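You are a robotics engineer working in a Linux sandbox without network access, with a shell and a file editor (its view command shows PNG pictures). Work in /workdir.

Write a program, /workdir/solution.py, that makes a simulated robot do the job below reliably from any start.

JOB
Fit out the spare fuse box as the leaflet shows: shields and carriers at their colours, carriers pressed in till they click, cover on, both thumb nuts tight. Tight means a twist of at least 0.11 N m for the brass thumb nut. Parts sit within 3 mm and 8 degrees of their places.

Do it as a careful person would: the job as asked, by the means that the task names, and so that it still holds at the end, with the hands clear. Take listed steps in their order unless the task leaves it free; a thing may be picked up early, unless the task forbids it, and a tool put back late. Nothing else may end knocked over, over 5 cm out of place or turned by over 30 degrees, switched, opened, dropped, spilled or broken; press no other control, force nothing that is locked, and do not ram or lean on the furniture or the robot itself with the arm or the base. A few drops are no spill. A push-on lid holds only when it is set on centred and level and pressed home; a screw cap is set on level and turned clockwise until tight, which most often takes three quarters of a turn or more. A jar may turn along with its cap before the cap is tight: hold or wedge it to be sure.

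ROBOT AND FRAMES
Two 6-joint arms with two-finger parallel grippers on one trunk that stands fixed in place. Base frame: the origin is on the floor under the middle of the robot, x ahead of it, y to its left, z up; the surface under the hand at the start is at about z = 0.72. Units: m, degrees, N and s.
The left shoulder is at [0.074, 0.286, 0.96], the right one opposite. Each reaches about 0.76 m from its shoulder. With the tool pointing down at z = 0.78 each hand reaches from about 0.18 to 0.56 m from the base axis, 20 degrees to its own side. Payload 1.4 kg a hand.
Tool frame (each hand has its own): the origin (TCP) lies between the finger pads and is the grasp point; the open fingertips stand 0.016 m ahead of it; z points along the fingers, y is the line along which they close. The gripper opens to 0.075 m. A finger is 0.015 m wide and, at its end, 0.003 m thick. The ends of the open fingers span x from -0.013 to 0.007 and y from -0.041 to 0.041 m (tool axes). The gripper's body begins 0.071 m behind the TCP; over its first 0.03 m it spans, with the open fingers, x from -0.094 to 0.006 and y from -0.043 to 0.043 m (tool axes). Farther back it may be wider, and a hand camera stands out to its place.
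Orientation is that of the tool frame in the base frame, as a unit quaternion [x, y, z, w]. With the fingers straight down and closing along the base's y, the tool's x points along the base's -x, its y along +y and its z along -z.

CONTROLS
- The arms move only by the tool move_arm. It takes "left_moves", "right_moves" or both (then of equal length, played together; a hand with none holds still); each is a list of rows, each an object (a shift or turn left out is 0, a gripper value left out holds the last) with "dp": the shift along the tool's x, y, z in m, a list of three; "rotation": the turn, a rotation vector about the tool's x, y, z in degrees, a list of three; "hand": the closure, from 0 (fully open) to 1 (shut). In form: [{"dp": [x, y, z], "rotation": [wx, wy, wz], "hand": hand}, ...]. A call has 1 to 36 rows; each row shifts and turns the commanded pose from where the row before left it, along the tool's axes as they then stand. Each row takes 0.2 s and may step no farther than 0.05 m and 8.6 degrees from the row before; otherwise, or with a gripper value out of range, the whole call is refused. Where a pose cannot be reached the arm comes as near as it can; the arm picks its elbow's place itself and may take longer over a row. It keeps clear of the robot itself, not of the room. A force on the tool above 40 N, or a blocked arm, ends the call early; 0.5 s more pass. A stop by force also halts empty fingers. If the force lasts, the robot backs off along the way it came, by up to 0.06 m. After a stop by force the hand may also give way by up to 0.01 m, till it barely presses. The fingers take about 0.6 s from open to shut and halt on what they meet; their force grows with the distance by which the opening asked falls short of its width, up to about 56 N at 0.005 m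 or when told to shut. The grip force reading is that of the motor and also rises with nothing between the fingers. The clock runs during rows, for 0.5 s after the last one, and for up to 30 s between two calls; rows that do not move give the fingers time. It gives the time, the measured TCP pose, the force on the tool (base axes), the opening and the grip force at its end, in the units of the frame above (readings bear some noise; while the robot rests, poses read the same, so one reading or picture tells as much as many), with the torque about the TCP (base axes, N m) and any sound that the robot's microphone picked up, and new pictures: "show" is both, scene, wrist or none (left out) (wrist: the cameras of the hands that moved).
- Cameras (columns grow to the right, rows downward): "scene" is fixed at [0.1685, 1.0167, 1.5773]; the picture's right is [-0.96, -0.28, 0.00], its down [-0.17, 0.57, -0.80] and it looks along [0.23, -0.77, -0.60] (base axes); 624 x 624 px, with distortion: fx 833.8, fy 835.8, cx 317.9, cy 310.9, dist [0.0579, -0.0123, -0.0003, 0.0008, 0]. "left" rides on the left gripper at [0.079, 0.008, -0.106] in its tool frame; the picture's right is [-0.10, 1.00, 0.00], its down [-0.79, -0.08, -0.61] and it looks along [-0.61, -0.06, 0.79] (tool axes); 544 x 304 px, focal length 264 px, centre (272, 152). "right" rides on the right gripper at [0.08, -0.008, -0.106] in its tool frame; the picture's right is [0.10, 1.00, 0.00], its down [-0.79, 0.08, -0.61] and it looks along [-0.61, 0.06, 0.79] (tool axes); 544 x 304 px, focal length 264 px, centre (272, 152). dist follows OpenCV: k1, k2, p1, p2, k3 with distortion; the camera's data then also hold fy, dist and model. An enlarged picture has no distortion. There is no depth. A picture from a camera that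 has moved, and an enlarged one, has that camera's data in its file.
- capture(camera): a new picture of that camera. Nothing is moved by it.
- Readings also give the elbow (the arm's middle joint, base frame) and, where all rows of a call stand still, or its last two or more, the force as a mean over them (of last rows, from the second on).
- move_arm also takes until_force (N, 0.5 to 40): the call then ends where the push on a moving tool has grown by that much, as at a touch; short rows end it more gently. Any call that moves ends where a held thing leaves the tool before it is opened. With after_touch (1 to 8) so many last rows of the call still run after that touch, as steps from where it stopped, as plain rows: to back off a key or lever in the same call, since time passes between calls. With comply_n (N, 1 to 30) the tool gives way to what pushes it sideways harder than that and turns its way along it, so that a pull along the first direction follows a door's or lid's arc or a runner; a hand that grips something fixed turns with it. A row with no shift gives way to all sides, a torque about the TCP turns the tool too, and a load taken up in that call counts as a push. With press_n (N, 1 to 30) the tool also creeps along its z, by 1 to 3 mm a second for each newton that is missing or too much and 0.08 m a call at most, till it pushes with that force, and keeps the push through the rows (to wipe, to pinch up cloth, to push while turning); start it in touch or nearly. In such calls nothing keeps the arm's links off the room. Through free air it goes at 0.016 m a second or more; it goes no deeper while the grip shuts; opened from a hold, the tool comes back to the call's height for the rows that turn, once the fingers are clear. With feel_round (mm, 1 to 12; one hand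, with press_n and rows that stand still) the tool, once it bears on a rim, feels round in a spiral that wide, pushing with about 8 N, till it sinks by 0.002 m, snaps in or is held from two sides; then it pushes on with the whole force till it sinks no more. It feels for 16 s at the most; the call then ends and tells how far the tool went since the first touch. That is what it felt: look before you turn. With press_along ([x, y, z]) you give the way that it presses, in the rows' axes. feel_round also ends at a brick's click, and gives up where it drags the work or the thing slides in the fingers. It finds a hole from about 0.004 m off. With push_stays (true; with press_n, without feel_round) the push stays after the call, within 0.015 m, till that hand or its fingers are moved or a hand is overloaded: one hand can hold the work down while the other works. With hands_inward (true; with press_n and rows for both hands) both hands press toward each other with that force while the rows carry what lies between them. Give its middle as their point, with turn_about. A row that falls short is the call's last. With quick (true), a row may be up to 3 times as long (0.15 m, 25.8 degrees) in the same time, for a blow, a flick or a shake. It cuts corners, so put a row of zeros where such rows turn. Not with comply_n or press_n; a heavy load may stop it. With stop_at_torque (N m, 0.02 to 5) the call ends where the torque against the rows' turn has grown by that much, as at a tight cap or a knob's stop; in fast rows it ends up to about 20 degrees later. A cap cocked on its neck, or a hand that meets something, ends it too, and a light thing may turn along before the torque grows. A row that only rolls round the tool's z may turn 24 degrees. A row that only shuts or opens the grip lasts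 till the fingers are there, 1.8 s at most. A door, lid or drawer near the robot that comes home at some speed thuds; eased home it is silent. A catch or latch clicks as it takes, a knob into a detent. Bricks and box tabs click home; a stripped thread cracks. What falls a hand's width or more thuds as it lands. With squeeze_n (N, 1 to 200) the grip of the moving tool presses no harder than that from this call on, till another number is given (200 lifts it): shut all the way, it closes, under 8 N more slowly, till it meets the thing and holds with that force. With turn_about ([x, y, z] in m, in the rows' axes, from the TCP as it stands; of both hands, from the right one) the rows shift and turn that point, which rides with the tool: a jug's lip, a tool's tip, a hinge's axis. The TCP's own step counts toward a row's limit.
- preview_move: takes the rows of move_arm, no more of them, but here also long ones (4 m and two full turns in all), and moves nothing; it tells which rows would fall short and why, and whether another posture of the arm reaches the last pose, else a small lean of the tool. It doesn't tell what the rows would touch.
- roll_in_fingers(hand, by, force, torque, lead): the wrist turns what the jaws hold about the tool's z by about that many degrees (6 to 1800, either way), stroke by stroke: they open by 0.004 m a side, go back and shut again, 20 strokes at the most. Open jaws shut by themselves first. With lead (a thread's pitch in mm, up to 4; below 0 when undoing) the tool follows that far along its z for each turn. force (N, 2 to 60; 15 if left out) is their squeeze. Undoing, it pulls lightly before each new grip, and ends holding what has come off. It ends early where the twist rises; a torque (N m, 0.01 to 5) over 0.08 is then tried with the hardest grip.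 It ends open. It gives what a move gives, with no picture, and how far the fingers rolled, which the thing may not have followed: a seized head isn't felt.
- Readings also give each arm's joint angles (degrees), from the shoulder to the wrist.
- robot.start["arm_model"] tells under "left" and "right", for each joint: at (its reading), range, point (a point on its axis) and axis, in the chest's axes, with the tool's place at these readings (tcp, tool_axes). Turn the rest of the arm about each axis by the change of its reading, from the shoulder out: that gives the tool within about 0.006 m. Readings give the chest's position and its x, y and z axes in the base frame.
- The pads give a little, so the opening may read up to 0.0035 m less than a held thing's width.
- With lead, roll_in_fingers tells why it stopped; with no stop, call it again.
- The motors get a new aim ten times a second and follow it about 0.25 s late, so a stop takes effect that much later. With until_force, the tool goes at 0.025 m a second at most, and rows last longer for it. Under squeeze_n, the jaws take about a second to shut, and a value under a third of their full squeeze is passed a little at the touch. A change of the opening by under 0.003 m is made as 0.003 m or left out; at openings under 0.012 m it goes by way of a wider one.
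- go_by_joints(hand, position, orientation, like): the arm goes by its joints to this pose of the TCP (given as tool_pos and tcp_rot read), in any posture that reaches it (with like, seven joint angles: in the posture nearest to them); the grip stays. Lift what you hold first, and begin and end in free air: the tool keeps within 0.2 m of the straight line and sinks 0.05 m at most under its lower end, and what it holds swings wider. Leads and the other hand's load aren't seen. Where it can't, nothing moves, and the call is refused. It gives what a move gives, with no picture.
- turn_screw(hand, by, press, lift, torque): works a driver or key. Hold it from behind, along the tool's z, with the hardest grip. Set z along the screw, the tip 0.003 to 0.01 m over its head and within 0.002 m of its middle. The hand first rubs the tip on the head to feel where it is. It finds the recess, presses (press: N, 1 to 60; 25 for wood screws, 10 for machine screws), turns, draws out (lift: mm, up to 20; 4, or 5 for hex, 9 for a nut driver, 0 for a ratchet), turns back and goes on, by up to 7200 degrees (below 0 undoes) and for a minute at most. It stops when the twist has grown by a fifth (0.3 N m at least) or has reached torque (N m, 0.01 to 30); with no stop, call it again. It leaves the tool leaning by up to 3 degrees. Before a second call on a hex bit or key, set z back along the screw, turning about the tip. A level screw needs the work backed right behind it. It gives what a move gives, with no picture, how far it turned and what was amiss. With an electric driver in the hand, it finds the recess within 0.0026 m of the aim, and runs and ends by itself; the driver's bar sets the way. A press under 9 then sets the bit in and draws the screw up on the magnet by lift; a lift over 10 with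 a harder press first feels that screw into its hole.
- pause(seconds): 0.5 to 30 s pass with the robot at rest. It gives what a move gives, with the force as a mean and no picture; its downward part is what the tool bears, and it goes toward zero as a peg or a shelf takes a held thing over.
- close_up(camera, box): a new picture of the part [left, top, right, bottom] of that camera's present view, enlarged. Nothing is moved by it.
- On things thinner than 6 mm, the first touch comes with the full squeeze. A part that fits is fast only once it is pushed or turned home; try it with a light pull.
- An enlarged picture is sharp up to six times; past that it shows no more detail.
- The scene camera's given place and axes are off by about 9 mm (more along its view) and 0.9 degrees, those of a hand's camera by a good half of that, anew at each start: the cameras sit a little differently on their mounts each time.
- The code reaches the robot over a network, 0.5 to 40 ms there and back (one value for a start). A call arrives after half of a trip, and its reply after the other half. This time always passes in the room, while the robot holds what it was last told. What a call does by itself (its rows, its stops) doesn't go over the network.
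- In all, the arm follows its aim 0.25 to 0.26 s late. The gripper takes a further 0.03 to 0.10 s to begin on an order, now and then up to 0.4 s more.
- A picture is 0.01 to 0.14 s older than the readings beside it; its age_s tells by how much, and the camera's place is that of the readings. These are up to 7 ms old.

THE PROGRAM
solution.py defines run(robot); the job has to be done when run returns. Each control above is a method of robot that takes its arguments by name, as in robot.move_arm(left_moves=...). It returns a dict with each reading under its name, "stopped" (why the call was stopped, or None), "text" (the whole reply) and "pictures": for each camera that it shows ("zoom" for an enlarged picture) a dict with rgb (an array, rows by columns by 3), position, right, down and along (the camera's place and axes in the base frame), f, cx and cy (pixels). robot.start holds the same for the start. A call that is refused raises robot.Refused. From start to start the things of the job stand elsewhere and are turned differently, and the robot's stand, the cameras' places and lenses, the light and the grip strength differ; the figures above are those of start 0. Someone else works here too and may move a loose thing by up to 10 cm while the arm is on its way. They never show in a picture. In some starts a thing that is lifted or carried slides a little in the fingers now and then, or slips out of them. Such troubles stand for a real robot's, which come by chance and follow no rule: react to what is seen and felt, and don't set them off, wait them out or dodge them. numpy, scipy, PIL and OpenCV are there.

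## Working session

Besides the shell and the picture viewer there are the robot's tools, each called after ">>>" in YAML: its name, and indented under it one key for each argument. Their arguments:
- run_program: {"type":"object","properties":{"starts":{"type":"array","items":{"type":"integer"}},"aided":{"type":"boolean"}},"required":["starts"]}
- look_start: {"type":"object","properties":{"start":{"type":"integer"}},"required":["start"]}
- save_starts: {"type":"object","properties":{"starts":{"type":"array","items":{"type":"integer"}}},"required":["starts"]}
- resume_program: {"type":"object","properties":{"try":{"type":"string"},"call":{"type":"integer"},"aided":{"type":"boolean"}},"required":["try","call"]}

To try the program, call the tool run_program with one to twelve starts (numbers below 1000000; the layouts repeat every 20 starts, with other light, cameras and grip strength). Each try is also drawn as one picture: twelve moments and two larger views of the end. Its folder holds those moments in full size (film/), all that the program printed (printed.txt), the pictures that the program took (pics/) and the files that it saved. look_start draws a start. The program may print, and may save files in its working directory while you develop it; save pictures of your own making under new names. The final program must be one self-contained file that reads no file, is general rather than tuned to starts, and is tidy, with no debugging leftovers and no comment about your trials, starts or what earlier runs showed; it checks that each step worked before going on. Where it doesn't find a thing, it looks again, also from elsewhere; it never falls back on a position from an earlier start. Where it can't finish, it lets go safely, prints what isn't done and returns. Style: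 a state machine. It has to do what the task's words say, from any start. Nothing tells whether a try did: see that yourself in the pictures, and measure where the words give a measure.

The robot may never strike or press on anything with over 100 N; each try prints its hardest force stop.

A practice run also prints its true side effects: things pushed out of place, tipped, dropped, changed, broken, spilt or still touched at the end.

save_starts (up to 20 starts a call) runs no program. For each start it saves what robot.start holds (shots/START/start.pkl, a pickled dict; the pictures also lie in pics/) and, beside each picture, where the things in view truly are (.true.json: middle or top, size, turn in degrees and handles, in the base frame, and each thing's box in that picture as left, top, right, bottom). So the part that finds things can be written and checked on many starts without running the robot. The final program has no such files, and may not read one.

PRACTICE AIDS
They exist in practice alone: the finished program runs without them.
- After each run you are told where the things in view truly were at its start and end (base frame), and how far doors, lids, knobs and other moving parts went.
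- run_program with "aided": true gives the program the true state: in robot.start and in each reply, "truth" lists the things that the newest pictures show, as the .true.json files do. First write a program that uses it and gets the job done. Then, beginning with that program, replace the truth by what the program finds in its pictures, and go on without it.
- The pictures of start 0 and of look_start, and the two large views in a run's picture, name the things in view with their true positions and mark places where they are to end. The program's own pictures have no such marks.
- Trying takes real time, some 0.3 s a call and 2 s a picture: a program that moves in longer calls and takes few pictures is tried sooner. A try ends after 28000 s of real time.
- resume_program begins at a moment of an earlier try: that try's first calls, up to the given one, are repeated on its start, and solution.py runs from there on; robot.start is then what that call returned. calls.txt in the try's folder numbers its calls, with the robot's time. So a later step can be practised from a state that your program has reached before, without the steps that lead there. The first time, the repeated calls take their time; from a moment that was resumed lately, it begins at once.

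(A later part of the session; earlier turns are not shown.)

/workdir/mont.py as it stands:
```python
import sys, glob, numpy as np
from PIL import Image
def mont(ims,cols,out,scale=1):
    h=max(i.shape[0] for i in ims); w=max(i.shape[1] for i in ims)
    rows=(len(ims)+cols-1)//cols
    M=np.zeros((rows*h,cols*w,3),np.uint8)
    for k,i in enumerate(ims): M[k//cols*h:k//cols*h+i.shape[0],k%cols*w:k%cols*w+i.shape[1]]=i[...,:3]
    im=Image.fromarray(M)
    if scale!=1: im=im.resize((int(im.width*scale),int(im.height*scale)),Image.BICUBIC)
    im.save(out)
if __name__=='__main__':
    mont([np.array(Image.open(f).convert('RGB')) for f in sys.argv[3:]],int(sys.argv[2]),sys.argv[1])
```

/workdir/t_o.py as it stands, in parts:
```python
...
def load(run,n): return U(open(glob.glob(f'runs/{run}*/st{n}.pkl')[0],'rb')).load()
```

```bash
cd /workdir && cat src/d_shapes.py src/c_view.py; cat devhooks.py; cat ed.py rs.sh lg.sh show.py t_o.py
```

```text
# ---------------------------------------------------------------- the kit

TABLE = 0.720           # heights in m
TRAY = TABLE + 0.004
PLATE = TABLE + 0.020
PITCH = 32.0            # between the base's ways, mm
STUD = 106.0            # from the middle of the ways to each stud, mm
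TIP = 9.0               # the studs stand so many mm out of the cover
WAYS = ('white', 'white', 'blue', 'yellow', 'red', 'green')     # counted from the main switch


def way_y(way):
    return (way - 2.5) * PITCH


def block(lo, hi):
    return Solid.box(np.array(lo) * MM, np.array(hi) * MM)


@functools.cache
def base_shape(shields=(), covered=False):
    """Origin on the plate amid the ways; x away from the labels, y away from the switch."""
    s = Shape(3.5)
    for y in map(way_y, () if covered else shields):
        s.box((-24, y - 12, 4), (24, y + 12, 12), outline=False, without=((2, -1),), tag='shield')
        for x in (-14, 14):
            s.patch(x - 2, x + 2, y - 4.75, y + 4.75, 12, step=2.5, sign=1, tag='shield')
    if covered:
        s.box((-32, -117, 0), (32, 117, 41), outline=False, tag='plate')
        s.box((-7, -24, 41), (7, 24, 53), outline=False, margin=2, tag='handle')
    for way in range(6):
        y = way_y(way)
        s.patch(-51.95, -39.75, y - 11.1, y + 11.1, 0.2, sign=-1, step=2, tag='label')
    s.box((-54.8, -173.3, -6), (54.8, 124.5, 0.2), outline=False, without=((2, -1),), solid=False,
          tag='plate')
    s.patch(-27.45, 27.45, -95.45, 95.45, 4, tag='frame', step=5)
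    s.patch(-24.6, 24.6, -92.55, 92.55, 4, tag='frame', step=5)
    for k in range(5):
        y = (k - 2) * PITCH
        for side in (-1, 1):
            s.line((-24.6, y + side * 3.5, 4), (24.6, y + side * 3.5, 4), side * Y, Z, tag='frame')
        s.solids.append(block((-24.5, y - 3.3, 0), (24.5, y + 3.3, 3.7)))
    for side in (-1, 1):
        s.patch(side * 14.05 - 2.1, side * 14.05 + 2.1, -85.8, 85.8, 0.2, tag='bus')
        s.rod(0, side * STUD, 1, 41, 2.85, step=2, tag='stud')
        s.rod(0, side * STUD, 42, 48, 2.85, step=1, tag='stud')
        s.ring(0, side * STUD, 50, 2, 10, tag='tip', margin=0)
        s.solids.append(block((-1.9, side * STUD - 1.9, 0), (1.9, side * STUD + 1.9, 49)))
    s.solids.append(block((-41, -168, 0), (41, -124, 26)))
    return s.done()


def shield_shape():
    s = Shape(2)
    s.box((-24, -12, 0), (24, 12, 12), outline=False, tag='body')
    for x in (-14, 14):
        s.patch(x - 2, x + 2, -4.75, 4.75, 12, step=1.2, margin=0.4, sign=1, tag='mark')
    s.paint('own', Z, (-20.5, -8, -3, 3, 8, 20.5), (-8.5, 0, 8.5), [12])
    for side in (-1, 1):
        s.paint('hole', Z, [side * 14], (-2.5, 0, 2.5), [12])
        s.paint('own', side * Y, (-20, -10, 0, 10, 20), [side * 12], (4, 8))
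        s.paint('own', side * X, [side * 24], (-8, 0, 8), (4, 8))
    return s.done()


def carrier_shape():
    s = Shape(2)
    s.box((-22, -10, 0), (22, 10, 14), 1.5, tag='body', without=((2, 1),))
    s.box((-22, -10, 14), (22, 10, 22), 1.5, tag='body', without=((2, -1),))
    s.patch(-12, 12, -2, 2, 22, step=1.5, margin=0.4, tag='mark')
    for side in (-1, 1):
        s.line((-20, side * 9.8, 14), (20, side * 9.8, 14), Z, side * Y, tag='seam')
        s.line((side * 21.8, -8, 14), (side * 21.8, 8, 14), Z, side * X, tag='seam')
        s.box((side * 14 - 1, -3.75, -18), (side * 14 + 1, 3.75, 0), without=((2, 1),), step=1.5,
              tag='blade')
        s.paint('own', side * Y, (-18, -12, -6, 0, 6, 12, 18), [side * 10], [17.6])
        s.paint('own', side * X, [side * 22], (-6, 0, 6), [17.6])
        s.paint('pale', side * Y, (-18, -9, 0, 9, 18), [side * 10], (5, 10.5))
        s.paint('pale', side * X, [side * 22], (-6, 0, 6), (5, 10.5))
    s.paint('own', Z, (-18, -12, -6, 0, 6, 12, 18), (-5.7, 5.7), [22])
    s.paint('window', Z, (-9, -4.5, 0, 4.5, 9), [0], [22])
    return s.done()


def cover_shape():
    s = Shape(4)
    s.box((-32, -117, 0), (32, 117, 41), outline=False, tag='body')
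    for side in (-1, 1):
        s.ring(0, side * STUD, 41, 3.65, 16, sign=1, tag='mark')
        s.paint('hole', Z, (-1, 0, 1), [side * STUD], [41])
        s.paint('own', Z, (-25, -12, 12, 25), side * np.array([45, 65, 85, 110]), [41])
    s.box((-7, -24, 41), (7, 24, 53), outline=False, margin=2, tag='handle')
    return s.done()


def nut_shape():
    s = Shape(1.5)
    s.ring(0, 0, 12.1, 9.55, 32, tag='body')
    s.ring(0, 0, 12.1, 3.43, 16, tag='mark')
    s.ring(0, 0, 1, 10.1, 32, face=-Z, wall=True, outline=True, tag='body')
    s.rod(0, 0, 1, 11, 10.1, step=0.9, tag='body')
    s.solids.append(block((-6.5, -6.5, 1.5), (6.5, 6.5, 11.5)))
    s.paint('own', Z, (-5.6, 5.6), (-3.6, 0, 3.6), [12])
    s.paint('own', Z, (-3.6, 0, 3.6), (-5.6, 5.6), [12])
    s.paint('hole', Z, (-0.8, 0.8), (-0.8, 0.8), [12])
    return s.done()


def rack_shape():
    s = Shape(3)
    s.box((-21.5, -92, -19), (21.5, 92, 0), outline=False, without=((2, -1),), tag='body')
    for x, out in ((-16, X), (-12, -X), (12, X), (16, -X)):
        s.line((x, -90, 0), (x, 90, 0), out, Z, sign=-1, tag='mark')
    return s.done()


class Kind:
    """A sort of part: its edges, the box that its body fills and the one that is gripped, in mm."""

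    def __init__(self, name, shape, body, handle=None):
        self.name, self.shape = name, shape
        self.lo, self.hi = np.array(body) * MM
        self.solid, self.handle = Solid.box(self.lo, self.hi), corners(*(handle or body)) * MM


BASE = base_shape()
SHIELD = Kind('shield', shield_shape(), ((-24, -12, 0), (24, 12, 12)), ((-24, -12, 5.8), (24, 12, 12)))
CARRIER = Kind('carrier', carrier_shape(), ((-22, -10, 0), (22, 10, 22)), ((-22, -10, 8), (22, 10, 22)))
COVER = Kind('cover', cover_shape(), ((-32, -117, 0), (32, 117, 41)), ((-7, -24, 43), (7, 24, 53)))
NUT = Kind('nut', nut_shape(), ((-10, -10, 0), (10, 10, 12)), ((-10, -10, 3.5), (10, 10, 12)))
RACK = Kind('rack', rack_shape(), ((-21.5, -92, -19), (21.5, 92, 0)))
FRAME = block((-28, -96, -1), (28, 96, 4))      # the ribs round the shields' pockets
BASE_SOLIDS = (block((-55, -174, -20), (55, 125, 0)), FRAME,
               block((-42, -170, 0), (42, -122, 34)), block((-3, STUD - 3, 0), (3, STUD + 3, 50)),
               block((-3, -STUD - 3, 0), (3, -STUD + 3, 50)))
BLADES = [block((x - 1, -3.75, -18), (x + 1, 3.75, 0)) for x in (-14, 14)]
LEAFLET = block((175, -190, -20), (400, 150, 300))      # room kept free behind the base


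# ---------------------------------------------------------------- the hand

OPEN = 0.075
FINGERTIP = np.array([6, 0, 15.5]) * MM     # the pads' corner on the camera's side
HEEL = np.array([-7.8, 0, 14]) * MM         # and on the other
FINGER = ((15.5, -7.8, 2.6), (-11.6, -29.5, 7.6), (-45, -57, 21.5), (-70, -70, 25))  # z, far x, thickness


def fingers_shape(gap):
    s = Shape(1.5)
    for side in (-1, 1):
        tip, end, near, kink, root, corner, heel, far = (
            (x, side * (y + gap / MM / 2), z) for x, y, z in (
                (6, 0.8, 15.5), (6, 2.3, 15.5), (6.15, 3.3, 12.3), (6.25, 7.6, -12.3),
                (6.35, 21.5, -45.7), (6, 0, 15.3), (-7.8, 0, 14), (-48.5, 1.6, -35.7)))
        s.line(tip, end, Z, X, sign=1, step=0.3, margin=0.2)
        s.line(near, kink, side * Y, X, sign=1)
        s.line(kink, root, side * Y, X, sign=1, step=2)
        s.line(corner, heel, Z, -side * Y, sign=1, step=1)
        s.line(heel, far, Z - X, -side * Y, sign=1, step=2.5)
    return s.done()


def finger_sections(gap):
    """The corners of each convex piece of the two fingers."""
    for side in (-1, 1):
        for pair in zip(FINGER, FINGER[1:]):
            yield np.array([(x * MM, side * (gap / 2 + y * MM), z * MM)
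                            for z, far, thick in pair for x in (far, 6.5) for y in (0, thick)])


def hand_solids(gap):
    return [*map(Solid.around, finger_sections(gap)), block((-94, -65, -101), (8, 65, -62))]


@functools.cache
def hand_points(gap_mm):
    """Points all over the fingers, the gripper's body and the camera."""
    z, far, thick = np.array(FINGER[::-1]).T
    points = [(x, side * (gap_mm / 2 + y), h)
              for h in 15.5 - np.arange(22) ** 1.46
              for x in np.linspace(np.interp(h, z, far), 6.5, int((25 - h) / 5) + 2)
              for y in (0, np.interp(h, z, thick)) for side in (-1, 1)]
    points += itertools.product(np.linspace(-94, 8, 9), np.linspace(-50, 50, 9), (-68, -105, -150))
    points += itertools.product((54, 79, 104), (-32, -16, 0, 16, 32), (-81, -106, -131))
    return np.array(points) * MM


# ---------------------------------------------------------------- pictures

class View:
    """A hand camera's picture. Things in it are placed in the camera's frame."""

    def __init__(self, picture):
        self.rgb = np.ascontiguousarray(picture['rgb'])
        self.f, self.cx, self.cy = picture['f'], picture['cx'] - 0.5, picture['cy'] - 0.5
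        self.height, self.width = self.rgb.shape[:2]
        self.blurs = {}

    def blurred(self, sigma):
        if sigma not in self.blurs:
            self.blurs[sigma] = cv2.GaussianBlur(self.rgb.astype(np.float32), (0, 0), sigma)
        return self.blurs[sigma]

    def project(self, C):
        return C[..., :2] / np.maximum(C[..., 2:], 1e-3) * self.f + (self.cx, self.cy)

    def rays(self, uv):
        uv = np.asarray(uv, float)
        return np.concatenate([(uv - (self.cx, self.cy)) / self.f, np.ones(uv.shape[:-1] + (1,))], -1)

    def inside(self, uv, margin=2):
        return ((uv >= margin) & (uv <= (self.width - 1 - margin, self.height - 1 - margin))).all(-1)

    def colours(self, uv, sigma=0.6):
        m = uv.reshape(-1, uv.shape[-2], 2).astype(np.float32)
        got = cv2.remap(self.blurred(sigma), m[..., 0], m[..., 1], cv2.INTER_LINEAR,
                        borderMode=cv2.BORDER_REPLICATE)
        return got.reshape(uv.shape[:-1] + (3,))


class Trace:
    """A shape's edges as one picture would show them with the shape at pose T."""

    def __init__(self, view, shape, T, hiders=(), tags=None):
        back = inv(T)
        k, P, side = shape.seen_from(back[:3, 3], [s.moved(back) for s in hiders])
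        C = apply(T, P)
        uv = view.project(C)
        along = view.project(apply(T, P + 1e-4 * shape.along[k])) - uv
        keep = view.inside(uv) & (C[:, 2] > 0.02)
        keep &= np.linalg.norm(along, axis=1) * C[:, 2] / view.f > 2e-5
        if tags is not None:
            keep &= np.isin(shape.tags[k], tags)
        self.view, self.k, self.uv, self.along = view, k[keep], uv[keep], unit(along[keep])
        P, C, side = P[keep], C[keep], side[keep]
        normal = self.along[:, ::-1] * (1, -1)
        outward = view.project(apply(T, P + 1e-4 * side)) - self.uv
        self.normal = normal * np.where(dots(normal, outward) < 0, -1, 1)[:, None]
        self.sign, self.tags = shape.sign[self.k], shape.tags[self.k]
        self.scale = view.f / C[:, 2]
        pull = np.c_[self.normal, -dots(self.normal, C[:, :2]) / C[:, 2]] * self.scale[:, None]
        pull = pull @ T[:3, :3]
        self.J = np.c_[pull, np.cross(P, pull)]

    def strength(self, step):
        """How much a colour step across the samples looks like their edge."""
        size = np.linalg.norm(step, axis=-1)
        sign = self.sign.reshape((-1,) + (1,) * (size.ndim - 1))
        return np.where(sign * step.sum(-1) < 0, 0.15 * size, size)

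    def find_edges(self, reach):
        """Edge candidates within `reach` pixels of each sample: offsets and their merit."""
        d = np.arange(-reach - 1.5, reach + 1.51, 0.5)
        line = self.uv[:, None] + d[None, :, None] * self.normal[:, None]
        colour = sum(self.view.colours(line + t * self.along[:, None]) for t in (-1.5, 0, 1.5)) / 3
        s = self.strength(colour[:, 4:] - colour[:, :-4])
        a, b, c = s[:, :-2], s[:, 1:-1], s[:, 2:]
        peak = (b > a) & (b >= c) & self.view.inside(line[:, 3:-3], 1)
        merit = np.where(peak, b * b / (b * b + 14 ** 2) * np.sqrt(b / (s.max(1, keepdims=True) + 1e-6)), 0)
        at = d[3:-3] + 0.25 * (a - c) / np.minimum(a - 2 * b + c, -1e-6)
        best = np.argsort(-merit, axis=1)[:, :4]
        self.offset = np.take_along_axis(np.where(peak, at, 0), best, 1)
        self.merit = np.take_along_axis(merit, best, 1)

    def match(self, step, sigma):
        """Each sample's likely edge offset after a pose step, and the trust in it."""
        miss = self.offset - (self.J @ step)[:, None]
        w = self.merit * np.exp(-0.5 * (miss / sigma) ** 2)
        total = w.sum(1)
        return (w * self.offset).sum(1) / (total + 1e-9), total / (total + 0.15)

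    def best_shift(self, reach):
        """The shift of the whole trace, in pixels, under which it lies best on edges."""
        pitch = max(1.5, reach / 12)
        g = np.arange(-reach, reach + 0.1, pitch)
        grid = np.stack(np.meshgrid(g, g), -1).reshape(-1, 2)
        at = self.uv[:, None] + grid
        across = self.normal[:, None] * pitch
        blur = round(0.6 * pitch, 1)
        s = self.strength(self.view.colours(at + across, blur) - self.view.colours(at - across, blur))
        score = (s / (s + 40)).mean(0) * (1 - 0.08 * (grid ** 2).sum(1) / reach ** 2)
        return grid[score.argmax()]


class Fit:
    """A shape's pose in the camera's frame, fitted to the edges in one or more pictures.

    `prior` holds the standard deviations of the guess along the shape's own axes; `reach` is
    how far the edges are looked for, and `search` how far the shape may lie aside, in mm.
    """

    def __init__(self, views, shape, guess, prior, hiders=(), reach=2.0, search=0.0, start=None,
                 tags=None):
        T = guess if start is None else start
        self.T, self.score, self.count, self.cov = T, 0.0, 0, np.diag(prior ** 2)
        self.traces = []
        trace = Trace(views[0], shape, T, hiders, tags)
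        if search and len(trace.k) > 5:
            scale = np.median(trace.scale)
            aside = trace.best_shift(search * MM * scale) / scale
            T = pose(np.r_[aside, 0]) @ T
        for width in (reach, reach / 2, reach / 4, 0):
            traces = [Trace(v, shape, T, hiders, tags) for v in views]
            traces = [t for t in traces if len(t.k)]
            if sum(len(t.k) for t in traces) < 6:
                return
            pixels = [max(width * MM * np.median(t.scale), 2.0) for t in traces]
            for t, px in zip(traces, pixels):
                t.find_edges(np.ceil(px + 1))
            step, off = np.zeros(6), untwist(inv(guess) @ T)
            for share in (0.5, 0.4, 0.3, 0.25):
                H, g = np.diag(prior ** -2.0), -off / prior ** 2
                for t, px in zip(traces, pixels):
                    sigma = max(px * share, 0.6)
                    offset, trust = t.match(step, sigma)
                    w = trust / (sigma ** 2 + 0.5)
                    H, g = H + (t.J.T * w) @ t.J, g + t.J.T @ (w * offset)
                step = np.linalg.solve(H, g)
            T = T @ twist(step)
        for t in traces:
            t.hit = t.match(step, 0.8)[1]
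        hits = np.concatenate([t.hit for t in traces])
        self.T, self.cov, self.traces = pose(T[:3, 3], square(T[:3, :3])), np.linalg.inv(H), traces
        self.score, self.count = hits.mean(), len(hits)

    def share(self, *tags):
        """How well the edges with these tags were found, and how many of them show."""
        hits = np.concatenate([np.zeros(0)] + [t.hit[np.isin(t.tags, tags)] for t in self.traces])
        return (hits.mean() if len(hits) else 0.0), len(hits)




import pickle as _pk, time as _time
np.set_printoptions(precision=2, suppress=True, linewidth=220)
_out = open('log.txt', 'w'); _LOG = []
def P(*a): print(*a, file=_out, flush=True)
_look = Arm.look
def _look2(self, around=None, zoom=2):
    v = _look(self, around, zoom); v.n = len(_LOG)
    _LOG.append(dict(side=self.side, pic=dict(rgb=v.rgb, f=v.f, cx=v.cx + .5, cy=v.cy + .5), camera=self.camera, mount=self.mount, gap=self.gap, q=self.q, zoom=around is not None, truth=self.reply.get('truth')))
    return v
Arm.look = _look2
_cal = Arm.calibrate
def _cal2(self, base, fit):
    e = untwist(inv(base) @ self.camera @ fit.T) / spread(1, 1); _cal(self, base, fit)
    if len(self.sightings) < 8 or np.abs(e[:3]).max() > 3: P(' cal', self.side[0], f'{fit.score:.2f}', 'innov', e, 'off', self.offsets, self.stand[:2] * 1000)
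Arm.calibrate = _cal2
_MOV = []
_led = Arm.led
def _led2(self, path): self._p = np.array(path)[1:]; return _led(self, path)
Arm.led = _led2
_move = Arm.move
def _move2(self, *g, **k):
    q0, a0 = self.q.copy(), self.aim.copy(); _move(self, *g, **k)
    _MOV.append(dict(side=self.side, q0=q0, a0=a0, path=self._p, aim=self.aim.copy(), q=self.q.copy(), k=k, J=self.forward(self.q)[1]))
Arm.move = _move2
def _dump(): _pk.dump(_LOG, open('log.pkl', 'wb')); _pk.dump(_MOV, open('mov.pkl', 'wb'))

class _Proxy:
    def __init__(self, robot, n): self._r, self.n, self.start, self.Refused = robot, n, robot.start, robot.Refused
    def __getattr__(self, k):
        f = getattr(self._r, k)
        def g(**kw):
            self.n += 1; return f(**kw)
        return g
def _pickler(f, robot):
    class K(_pk.Pickler):
        def persistent_id(self, o):
            if o is robot: return 'robot'
            if isinstance(o, Kind): return o.name.upper()
            if isinstance(o, type) and globals().get(o.__name__) is o: return o.__name__
    return K(f)
def _save(job):
    r = job.left.robot
    for a in job.arms: a.wide.blurs = {}
    job.__dict__.pop('prepare', None)
    with open(f'st{r.n}.pkl', 'wb') as f: _pickler(f, r).dump(job)
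    P('@ call', r.n)
_choose = Job.choose
def choose(self): _save(self); return _choose(self)
Job.choose = choose
_RESUME = None
def run(robot):
    if _RESUME:
        r = _Proxy(robot, _RESUME[1])
        class U(_pk.Unpickler):
            def persistent_load(self, k): return r if k == 'robot' else globals()[k]
        job = U(open('/workdir/runs/%s/st%d.pkl' % _RESUME, 'rb')).load()
        job.prepare = job.choose
    else:
        job = Job(_Proxy(robot, 0))
    try: _prep(job); job.run()
    finally: _dump()
def _prep(job): pass
def sub(f,a,b,n=1):
    f='src/'+[x for x in __import__('os').listdir('src') if x[0]==f][0]
    s=open(f).read(); assert a in s,(f,a); open(f,'w').write(s.replace(a,b) if n==0 else s.replace(a,b,n))
def cut(f,a,b,new):
    f='src/'+[x for x in __import__('os').listdir('src') if x[0]==f][0]
    s=open(f).read(); i=s.index(a); j=s.index(b,i) if b else len(s); open(f,'w').write(s[:i]+new+s[j:])
#!/bin/bash
# rs.sh RUN CALL [extra files]: build for resuming
echo "_RESUME=('$1',$2)" > xr.py; r=$1; shift; shift; python3 build.py devhooks.py xr.py "$@"
#!/bin/bash
grep -v -e ' cal ' -e '^\[' -e '   see' -e '   base 0.[78]. 1' -e '   gap' -e '   off' -e '^#' runs/$1*/log.txt | awk '!/ held/ || !/held 0.[78]. \[ ?-?0\.[0-9 ]* +-?0\.[0-9 ]* +-?0\./' | cut -c1-${2:-170}
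from dev import *
import sys
L=pickle.load(open(glob.glob(f'runs/{sys.argv[1]}*/log.pkl')[0],'rb')); idx=[int(a) for a in sys.argv[3:]]
print(len(L))
ims=[cv2.resize(L[i]['pic']['rgb'],(544,304),interpolation=cv2.INTER_AREA) for i in idx]
mont(ims,int(sys.argv[2]),'v/a.png')
from dev import *
def P(*a): print(*a)
exec(source())
class U(pickle.Unpickler):
    def persistent_load(self, k): return None if k == 'robot' else globals()[k]
def load(run,n): return U(open(glob.glob(f'runs/{run}*/st{n}.pkl')[0],'rb')).load()
```

```bash
cd /workdir && ls runs | tail -15; grep -n -e '^==' -e '^!!' -e '^@' runs/039_start101/log.txt | head -120; cat runs/039_start101/printed.txt
```

```text
038_start11
038_start13
038_start4
039_start101
039_start102
039_start103
039_start105
039_start106
039_start107
039_start108
039_start109
039_start110
039_start111
039_start112
039_start113
17:@ call 41
18:== white shield -> white shield in way 1 left 0.5 0 10 1
22:@ call 46
23:== white shield -> white shield in way 1 left 1.5 0 10 1
50:@ call 72
51:== white shield -> white shield in way 2 left 0.5 0 10 1
78:@ call 98
79:== blue shield -> blue shield in way 3 left 0.5 0 10 1
108:@ call 126
109:== green shield -> green shield in way 6 left 1.0 180 20 -1
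139:@ call 155
140:== red shield -> red shield in way 5 left 0.5 0 10 -1
174:@ call 188
175:== yellow shield -> yellow shield in way 4 left 1.7 90 10 -1
202:@ call 214
203:== green carrier -> white carrier in way 2 right 2.6 0 35 -1
234:@ call 246
235:== green carrier -> green carrier in way 6 left 0.9 0 10 -1
267:@ call 280
268:== red carrier -> white carrier in way 2 right 2.5 0 35 -1
296:@ call 309
297:== red carrier -> red carrier in way 5 left 0.1 0 10 -1
329:@ call 343
330:== yellow carrier -> yellow carrier in way 4 left 0.9 0 28 -1
362:@ call 376
363:== blue carrier -> white carrier in way 2 right 2.7 0 35 -1
406:@ call 422
407:== blue carrier -> blue carrier in way 3 left 0.5 0 20 -1
418:!! stopped in row 9 (left hand): the held thing left the tool; the commanded pose is now the measured one
421:@ call 438
424:@ call 440
425:== blue carrier -> blue carrier in way 3 left 0.6 0 20 -1
457:@ call 474
460:@ call 476
461:== white carrier -> table left 11.8 180 35 0
465:@ call 481
469:@ call 483
470:== white carrier -> white carrier in way 2 right 2.0 0 35 -1
502:@ call 518
503:!! no arm can bring a part for the white carrier in way 1
506:@ call 520
507:!! no arm can bring a part for the white carrier in way 1
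510:@ call 522
511:!! no arm can bring a part for the white carrier in way 1
514:@ call 524
515:!! no arm can bring a part for the white carrier in way 1
518:@ call 526
519:!! no arm can bring a part for the white carrier in way 1
522:@ call 528
523:!! no arm can bring a part for the white carrier in way 1
526:@ call 530
527:!! no arm can bring a part for the white carrier in way 1
530:@ call 532
531:!! no arm can bring a part for the white carrier in way 1
534:@ call 534
535:!! no arm can bring a part for the white carrier in way 1
538:@ call 536
539:!! no arm can bring a part for the white carrier in way 1
542:@ call 538
543:!! no arm can bring a part for the white carrier in way 1
546:@ call 540
547:!! no arm can bring a part for the white carrier in way 1
550:@ call 542
pick: stopped in row 9 (left hand): the held thing left the tool; the commanded pose is now the measured one
the blue carrier has slipped out of the fingers
choose: no arm can bring a part for the white carrier in way 1
choose: no arm can bring a part for the white carrier in way 1
choose: no arm can bring a part for the white carrier in way 1
choose: no arm can bring a part for the white carrier in way 1
choose: no arm can bring a part for the white carrier in way 1
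choose: no arm can bring a part for the white carrier in way 1
choose: no arm can bring a part for the white carrier in way 1
choose: no arm can bring a part for the white carrier in way 1
choose: no arm can bring a part for the white carrier in way 1
choose: no arm can bring a part for the white carrier in way 1
choose: no arm can bring a part for the white carrier in way 1
choose: no arm can bring a part for the white carrier in way 1
not done: the white carrier in way 1
not done: the cream cover
not done: the brass nut
not done: the brass nut
```

```bash
cd /workdir && grep -n -e '^==' -e '^!!' -e '^@' -e ' see ' runs/039_start106/log.txt | tail -90; cat runs/039_start106/printed.txt
```

```text
18:== white shield -> white shield in way 1 left 1.0 180 20 1
20:   see white shield 0.84 [-2.02 -0.93 -1.3  -0.39  0.41  0.46]
22:   see white shield 0.83 [ 0.25  0.23 -0.08  0.13  0.07  0.17]
24:   see white shield 0.83 [-0.37  0.41 -0.31  0.1   0.13 -0.05]
45:@ call 69
46:== white shield -> white shield in way 2 left 0.5 180 10 1
48:   see white shield 0.86 [ 1.18 -0.34 -0.15 -0.08 -0.45  0.41]
50:   see white shield 0.85 [ 0.29  0.33 -0.1  -0.24 -0.16  0.05]
52:   see white shield 0.84 [-0.25 -0.48 -0.14 -0.12  0.21  0.11]
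73:@ call 95
74:== blue shield -> blue shield in way 3 left 0.8 180 10 1
76:   see blue shield 0.86 [-2.02  0.15  0.45 -0.77  0.2  -0.1 ]
78:   see blue shield 0.84 [-0.09  1.13  0.03 -0.88  0.14 -0.03]
80:   see blue shield 0.85 [-0.19 -0.16 -0.03 -0.34  0.17  0.14]
104:@ call 124
105:== green shield -> green shield in way 6 left 0.5 180 10 -1
107:   see green shield 0.18 [-13.77 -13.31   5.07  -0.06   0.12  -0.43]
109:@ call 129
110:== green shield -> green shield in way 6 left 1.5 180 10 -1
112:   see green shield 0.85 [ 0.63  2.14 -0.32  0.07 -0.19 -0.43]
114:   see green shield 0.84 [-0.05  0.82 -0.15 -0.29  0.    0.16]
116:   see green shield 0.84 [-0.18 -0.54  0.    0.11  0.2   0.01]
140:@ call 158
141:== red shield -> red shield in way 5 left 0.5 180 10 -1
143:   see red shield 0.86 [-0.04 -0.73 -0.28  0.11 -0.43  0.46]
145:   see red shield 0.85 [-0.65  1.89  0.17 -0.22  0.11 -0.18]
147:   see red shield 0.85 [ 0.08 -0.14 -0.32 -0.01  0.06 -0.03]
168:@ call 184
169:== yellow shield -> yellow shield in way 4 left 1.8 270 10 -1
171:   see yellow shield 0.86 [ 0.52  0.39  0.69 -0.72 -0.23 -0.28]
173:   see yellow shield 0.85 [ 0.17  1.49  0.05 -0.13  0.07 -0.39]
175:   see yellow shield 0.85 [ 0.24  0.27  0.09 -0.06 -0.16  0.1 ]
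211:@ call 225
212:== green carrier -> green carrier in way 6 right 1.4 0 35 -1
214:   see green carrier 0.74 [-2.47  0.82  1.55 -0.64  0.39 -0.19]
216:   see green carrier 0.72 [-0.49  0.43  0.29 -0.32  0.02 -0.09]
218:   see green carrier 0.68 [-0.08  0.26  0.09 -0.53  0.06 -0.26]
244:@ call 260
245:== red carrier -> red carrier in way 5 right 0.9 0 28 -1
247:   see red carrier 0.75 [-0.19 -1.01  2.23  0.35  0.76 -0.09]
249:   see red carrier 0.72 [ 0.42 -0.55  0.18 -0.13 -0.26 -0.1 ]
251:   see red carrier 0.69 [ 0.54 -0.07 -0.49 -0.48 -0.16 -0.06]
277:@ call 294
278:== yellow carrier -> yellow carrier in way 4 right 0.9 0 28 -1
280:   see yellow carrier 0.75 [ 1.89 -0.51  2.59  0.16  0.02 -0.73]
282:   see yellow carrier 0.75 [-0.58 -0.1  -0.02  0.08  0.12 -0.09]
284:   see yellow carrier 0.73 [-0.08  0.43  0.16 -0.31 -0.21 -0.07]
310:@ call 328
311:== blue carrier -> rack right 5.7 90 20 -30
313:   see blue carrier 0.61 [-0.19 -0.7   0.47  0.82  0.03  0.05]
315:@ call 333
318:@ call 335
319:== blue carrier -> rack right 6.9 90 20 -30
321:   see blue carrier 0.56 [-2.66 -0.77 -0.41 -1.81  0.11 -0.26]
323:@ call 340
326:@ call 342
327:== blue carrier -> rack right 10.9 90 20 -30
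329:   see blue carrier 0.68 [ 0.22  1.28  1.22  1.95 -0.14  0.79]
331:   see blue carrier 0.62 [-1.55  1.44  1.93  1.05 -0.22  0.48]
333:@ call 349
336:@ call 351
337:== blue carrier -> rack right 14.7 90 20 -30
339:   see blue carrier 0.59 [-2.73 -0.43 -0.43 -0.47 -1.89  0.76]
341:@ call 356
344:@ call 358
347:@ call 360
348:== blue carrier -> rack right 21.8 90 20 -30
350:   see blue carrier 0.60 [ 2.51 -0.7  -0.04  2.3  -0.87  0.48]
352:@ call 365
355:@ call 367
356:!! no arm can bring a part for the blue carrier in way 3
359:@ call 369
360:!! no arm can bring a part for the blue carrier in way 3
363:@ call 371
364:!! no arm can bring a part for the blue carrier in way 3
367:@ call 373
368:!! no arm can bring a part for the blue carrier in way 3
371:@ call 375
372:!! no arm can bring a part for the blue carrier in way 3
375:@ call 377
376:!! no arm can bring a part for the blue carrier in way 3
379:@ call 379
380:!! no arm can bring a part for the blue carrier in way 3
383:@ call 381
384:!! no arm can bring a part for the blue carrier in way 3
387:@ call 383
388:!! no arm can bring a part for the blue carrier in way 3
391:@ call 385
392:!! no arm can bring a part for the blue carrier in way 3
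395:@ call 387
choose: no arm can bring a part for the blue carrier in way 3
choose: no arm can bring a part for the blue carrier in way 3
choose: no arm can bring a part for the blue carrier in way 3
choose: no arm can bring a part for the blue carrier in way 3
choose: no arm can bring a part for the blue carrier in way 3
choose: no arm can bring a part for the blue carrier in way 3
choose: no arm can bring a part for the blue carrier in way 3
choose: no arm can bring a part for the blue carrier in way 3
choose: no arm can bring a part for the blue carrier in way 3
choose: no arm can bring a part for the blue carrier in way 3
not done: the blue carrier in way 3
not done: the white carrier in way 2
not done: the white carrier in way 1
not done: the cream cover
not done: the brass nut
not done: the brass nut
```

```bash
cd /workdir && cat > t1.py <<'E'
from t_o import *
import t_o
L=pickle.load(open('runs/039_start106/log.pkl','rb'))
print(len(L))
for i in range(len(L)-40,len(L)): print(i, L[i]['side'], L[i]['zoom'], L[i]['camera'][:3,3].round(3))
E
python3 t1.py; cat dev.py
```

```text
178
138 right False [0.32 0.07 0.86]
139 right True [0.32 0.06 0.85]
140 right False [0.32 0.06 0.85]
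141 right True [0.33 0.07 0.84]
142 right False [0.33 0.07 0.84]
143 right True [0.32 0.08 0.84]
144 right False [0.32 0.08 0.84]
145 right False [0.33 0.08 0.88]
146 right True [0.33 0.08 0.88]
147 right True [ 0.24 -0.22  0.87]
148 right True [ 0.24 -0.22  0.84]
149 right True [ 0.24 -0.22  0.82]
150 right True [ 0.24 -0.22  0.86]
151 right True [0.32 0.03 0.87]
152 right False [0.32 0.03 0.87]
153 right True [0.32 0.03 0.85]
154 right False [0.32 0.03 0.85]
155 right True [0.33 0.04 0.85]
156 right False [0.33 0.04 0.85]
157 right True [0.32 0.05 0.84]
158 right False [0.32 0.05 0.84]
159 right False [0.33 0.05 0.88]
160 right True [0.33 0.05 0.88]
161 right True [ 0.37 -0.31  0.86]
162 right False [ 0.37 -0.31  0.86]
163 right False [ 0.39 -0.31  0.98]
164 right True [ 0.37 -0.31  0.86]
165 right False [ 0.37 -0.31  0.86]
166 right False [ 0.43 -0.35  0.96]
167 right True [ 0.38 -0.3   0.87]
168 right True [ 0.38 -0.3   0.83]
169 right False [ 0.38 -0.3   0.89]
170 right False [ 0.38 -0.24  1.03]
171 right True [ 0.37 -0.31  0.86]
172 right False [ 0.37 -0.31  0.86]
173 right False [ 0.26 -0.3   0.98]
174 right False [ 0.4  -0.29  0.97]
175 right True [ 0.37 -0.31  0.86]
176 right False [ 0.37 -0.31  0.86]
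177 right False [ 0.26 -0.13  0.98]
import glob, pickle, numpy as np, cv2
from mont import mont
np.set_printoptions(precision=2,suppress=True,linewidth=200)
def source(parts=None):
    return ''.join(open(f).read() for f in sorted(glob.glob('/workdir/src/*.py')) if parts is None or f.split('/')[-1][0] in parts)
def draw(view,items,k=1):
    im=cv2.resize(view.rgb,None,fx=k,fy=k,interpolation=cv2.INTER_CUBIC)
    for tr in items:
        hit=getattr(tr,'hit',np.ones(len(tr.k)))
        for p,h in zip(tr.uv,hit):
            q=((p+.5)*k-.5)*16
            cv2.circle(im,(int(q[0]),int(q[1])),16,(0,255,255) if h>.5 else (255,0,255),-1,cv2.LINE_AA,4)
    return im
```

```bash
cd /workdir && python3 show.py 039_start106 3 161 162 163 164 167 168 170 173 174
```

```text
178
```

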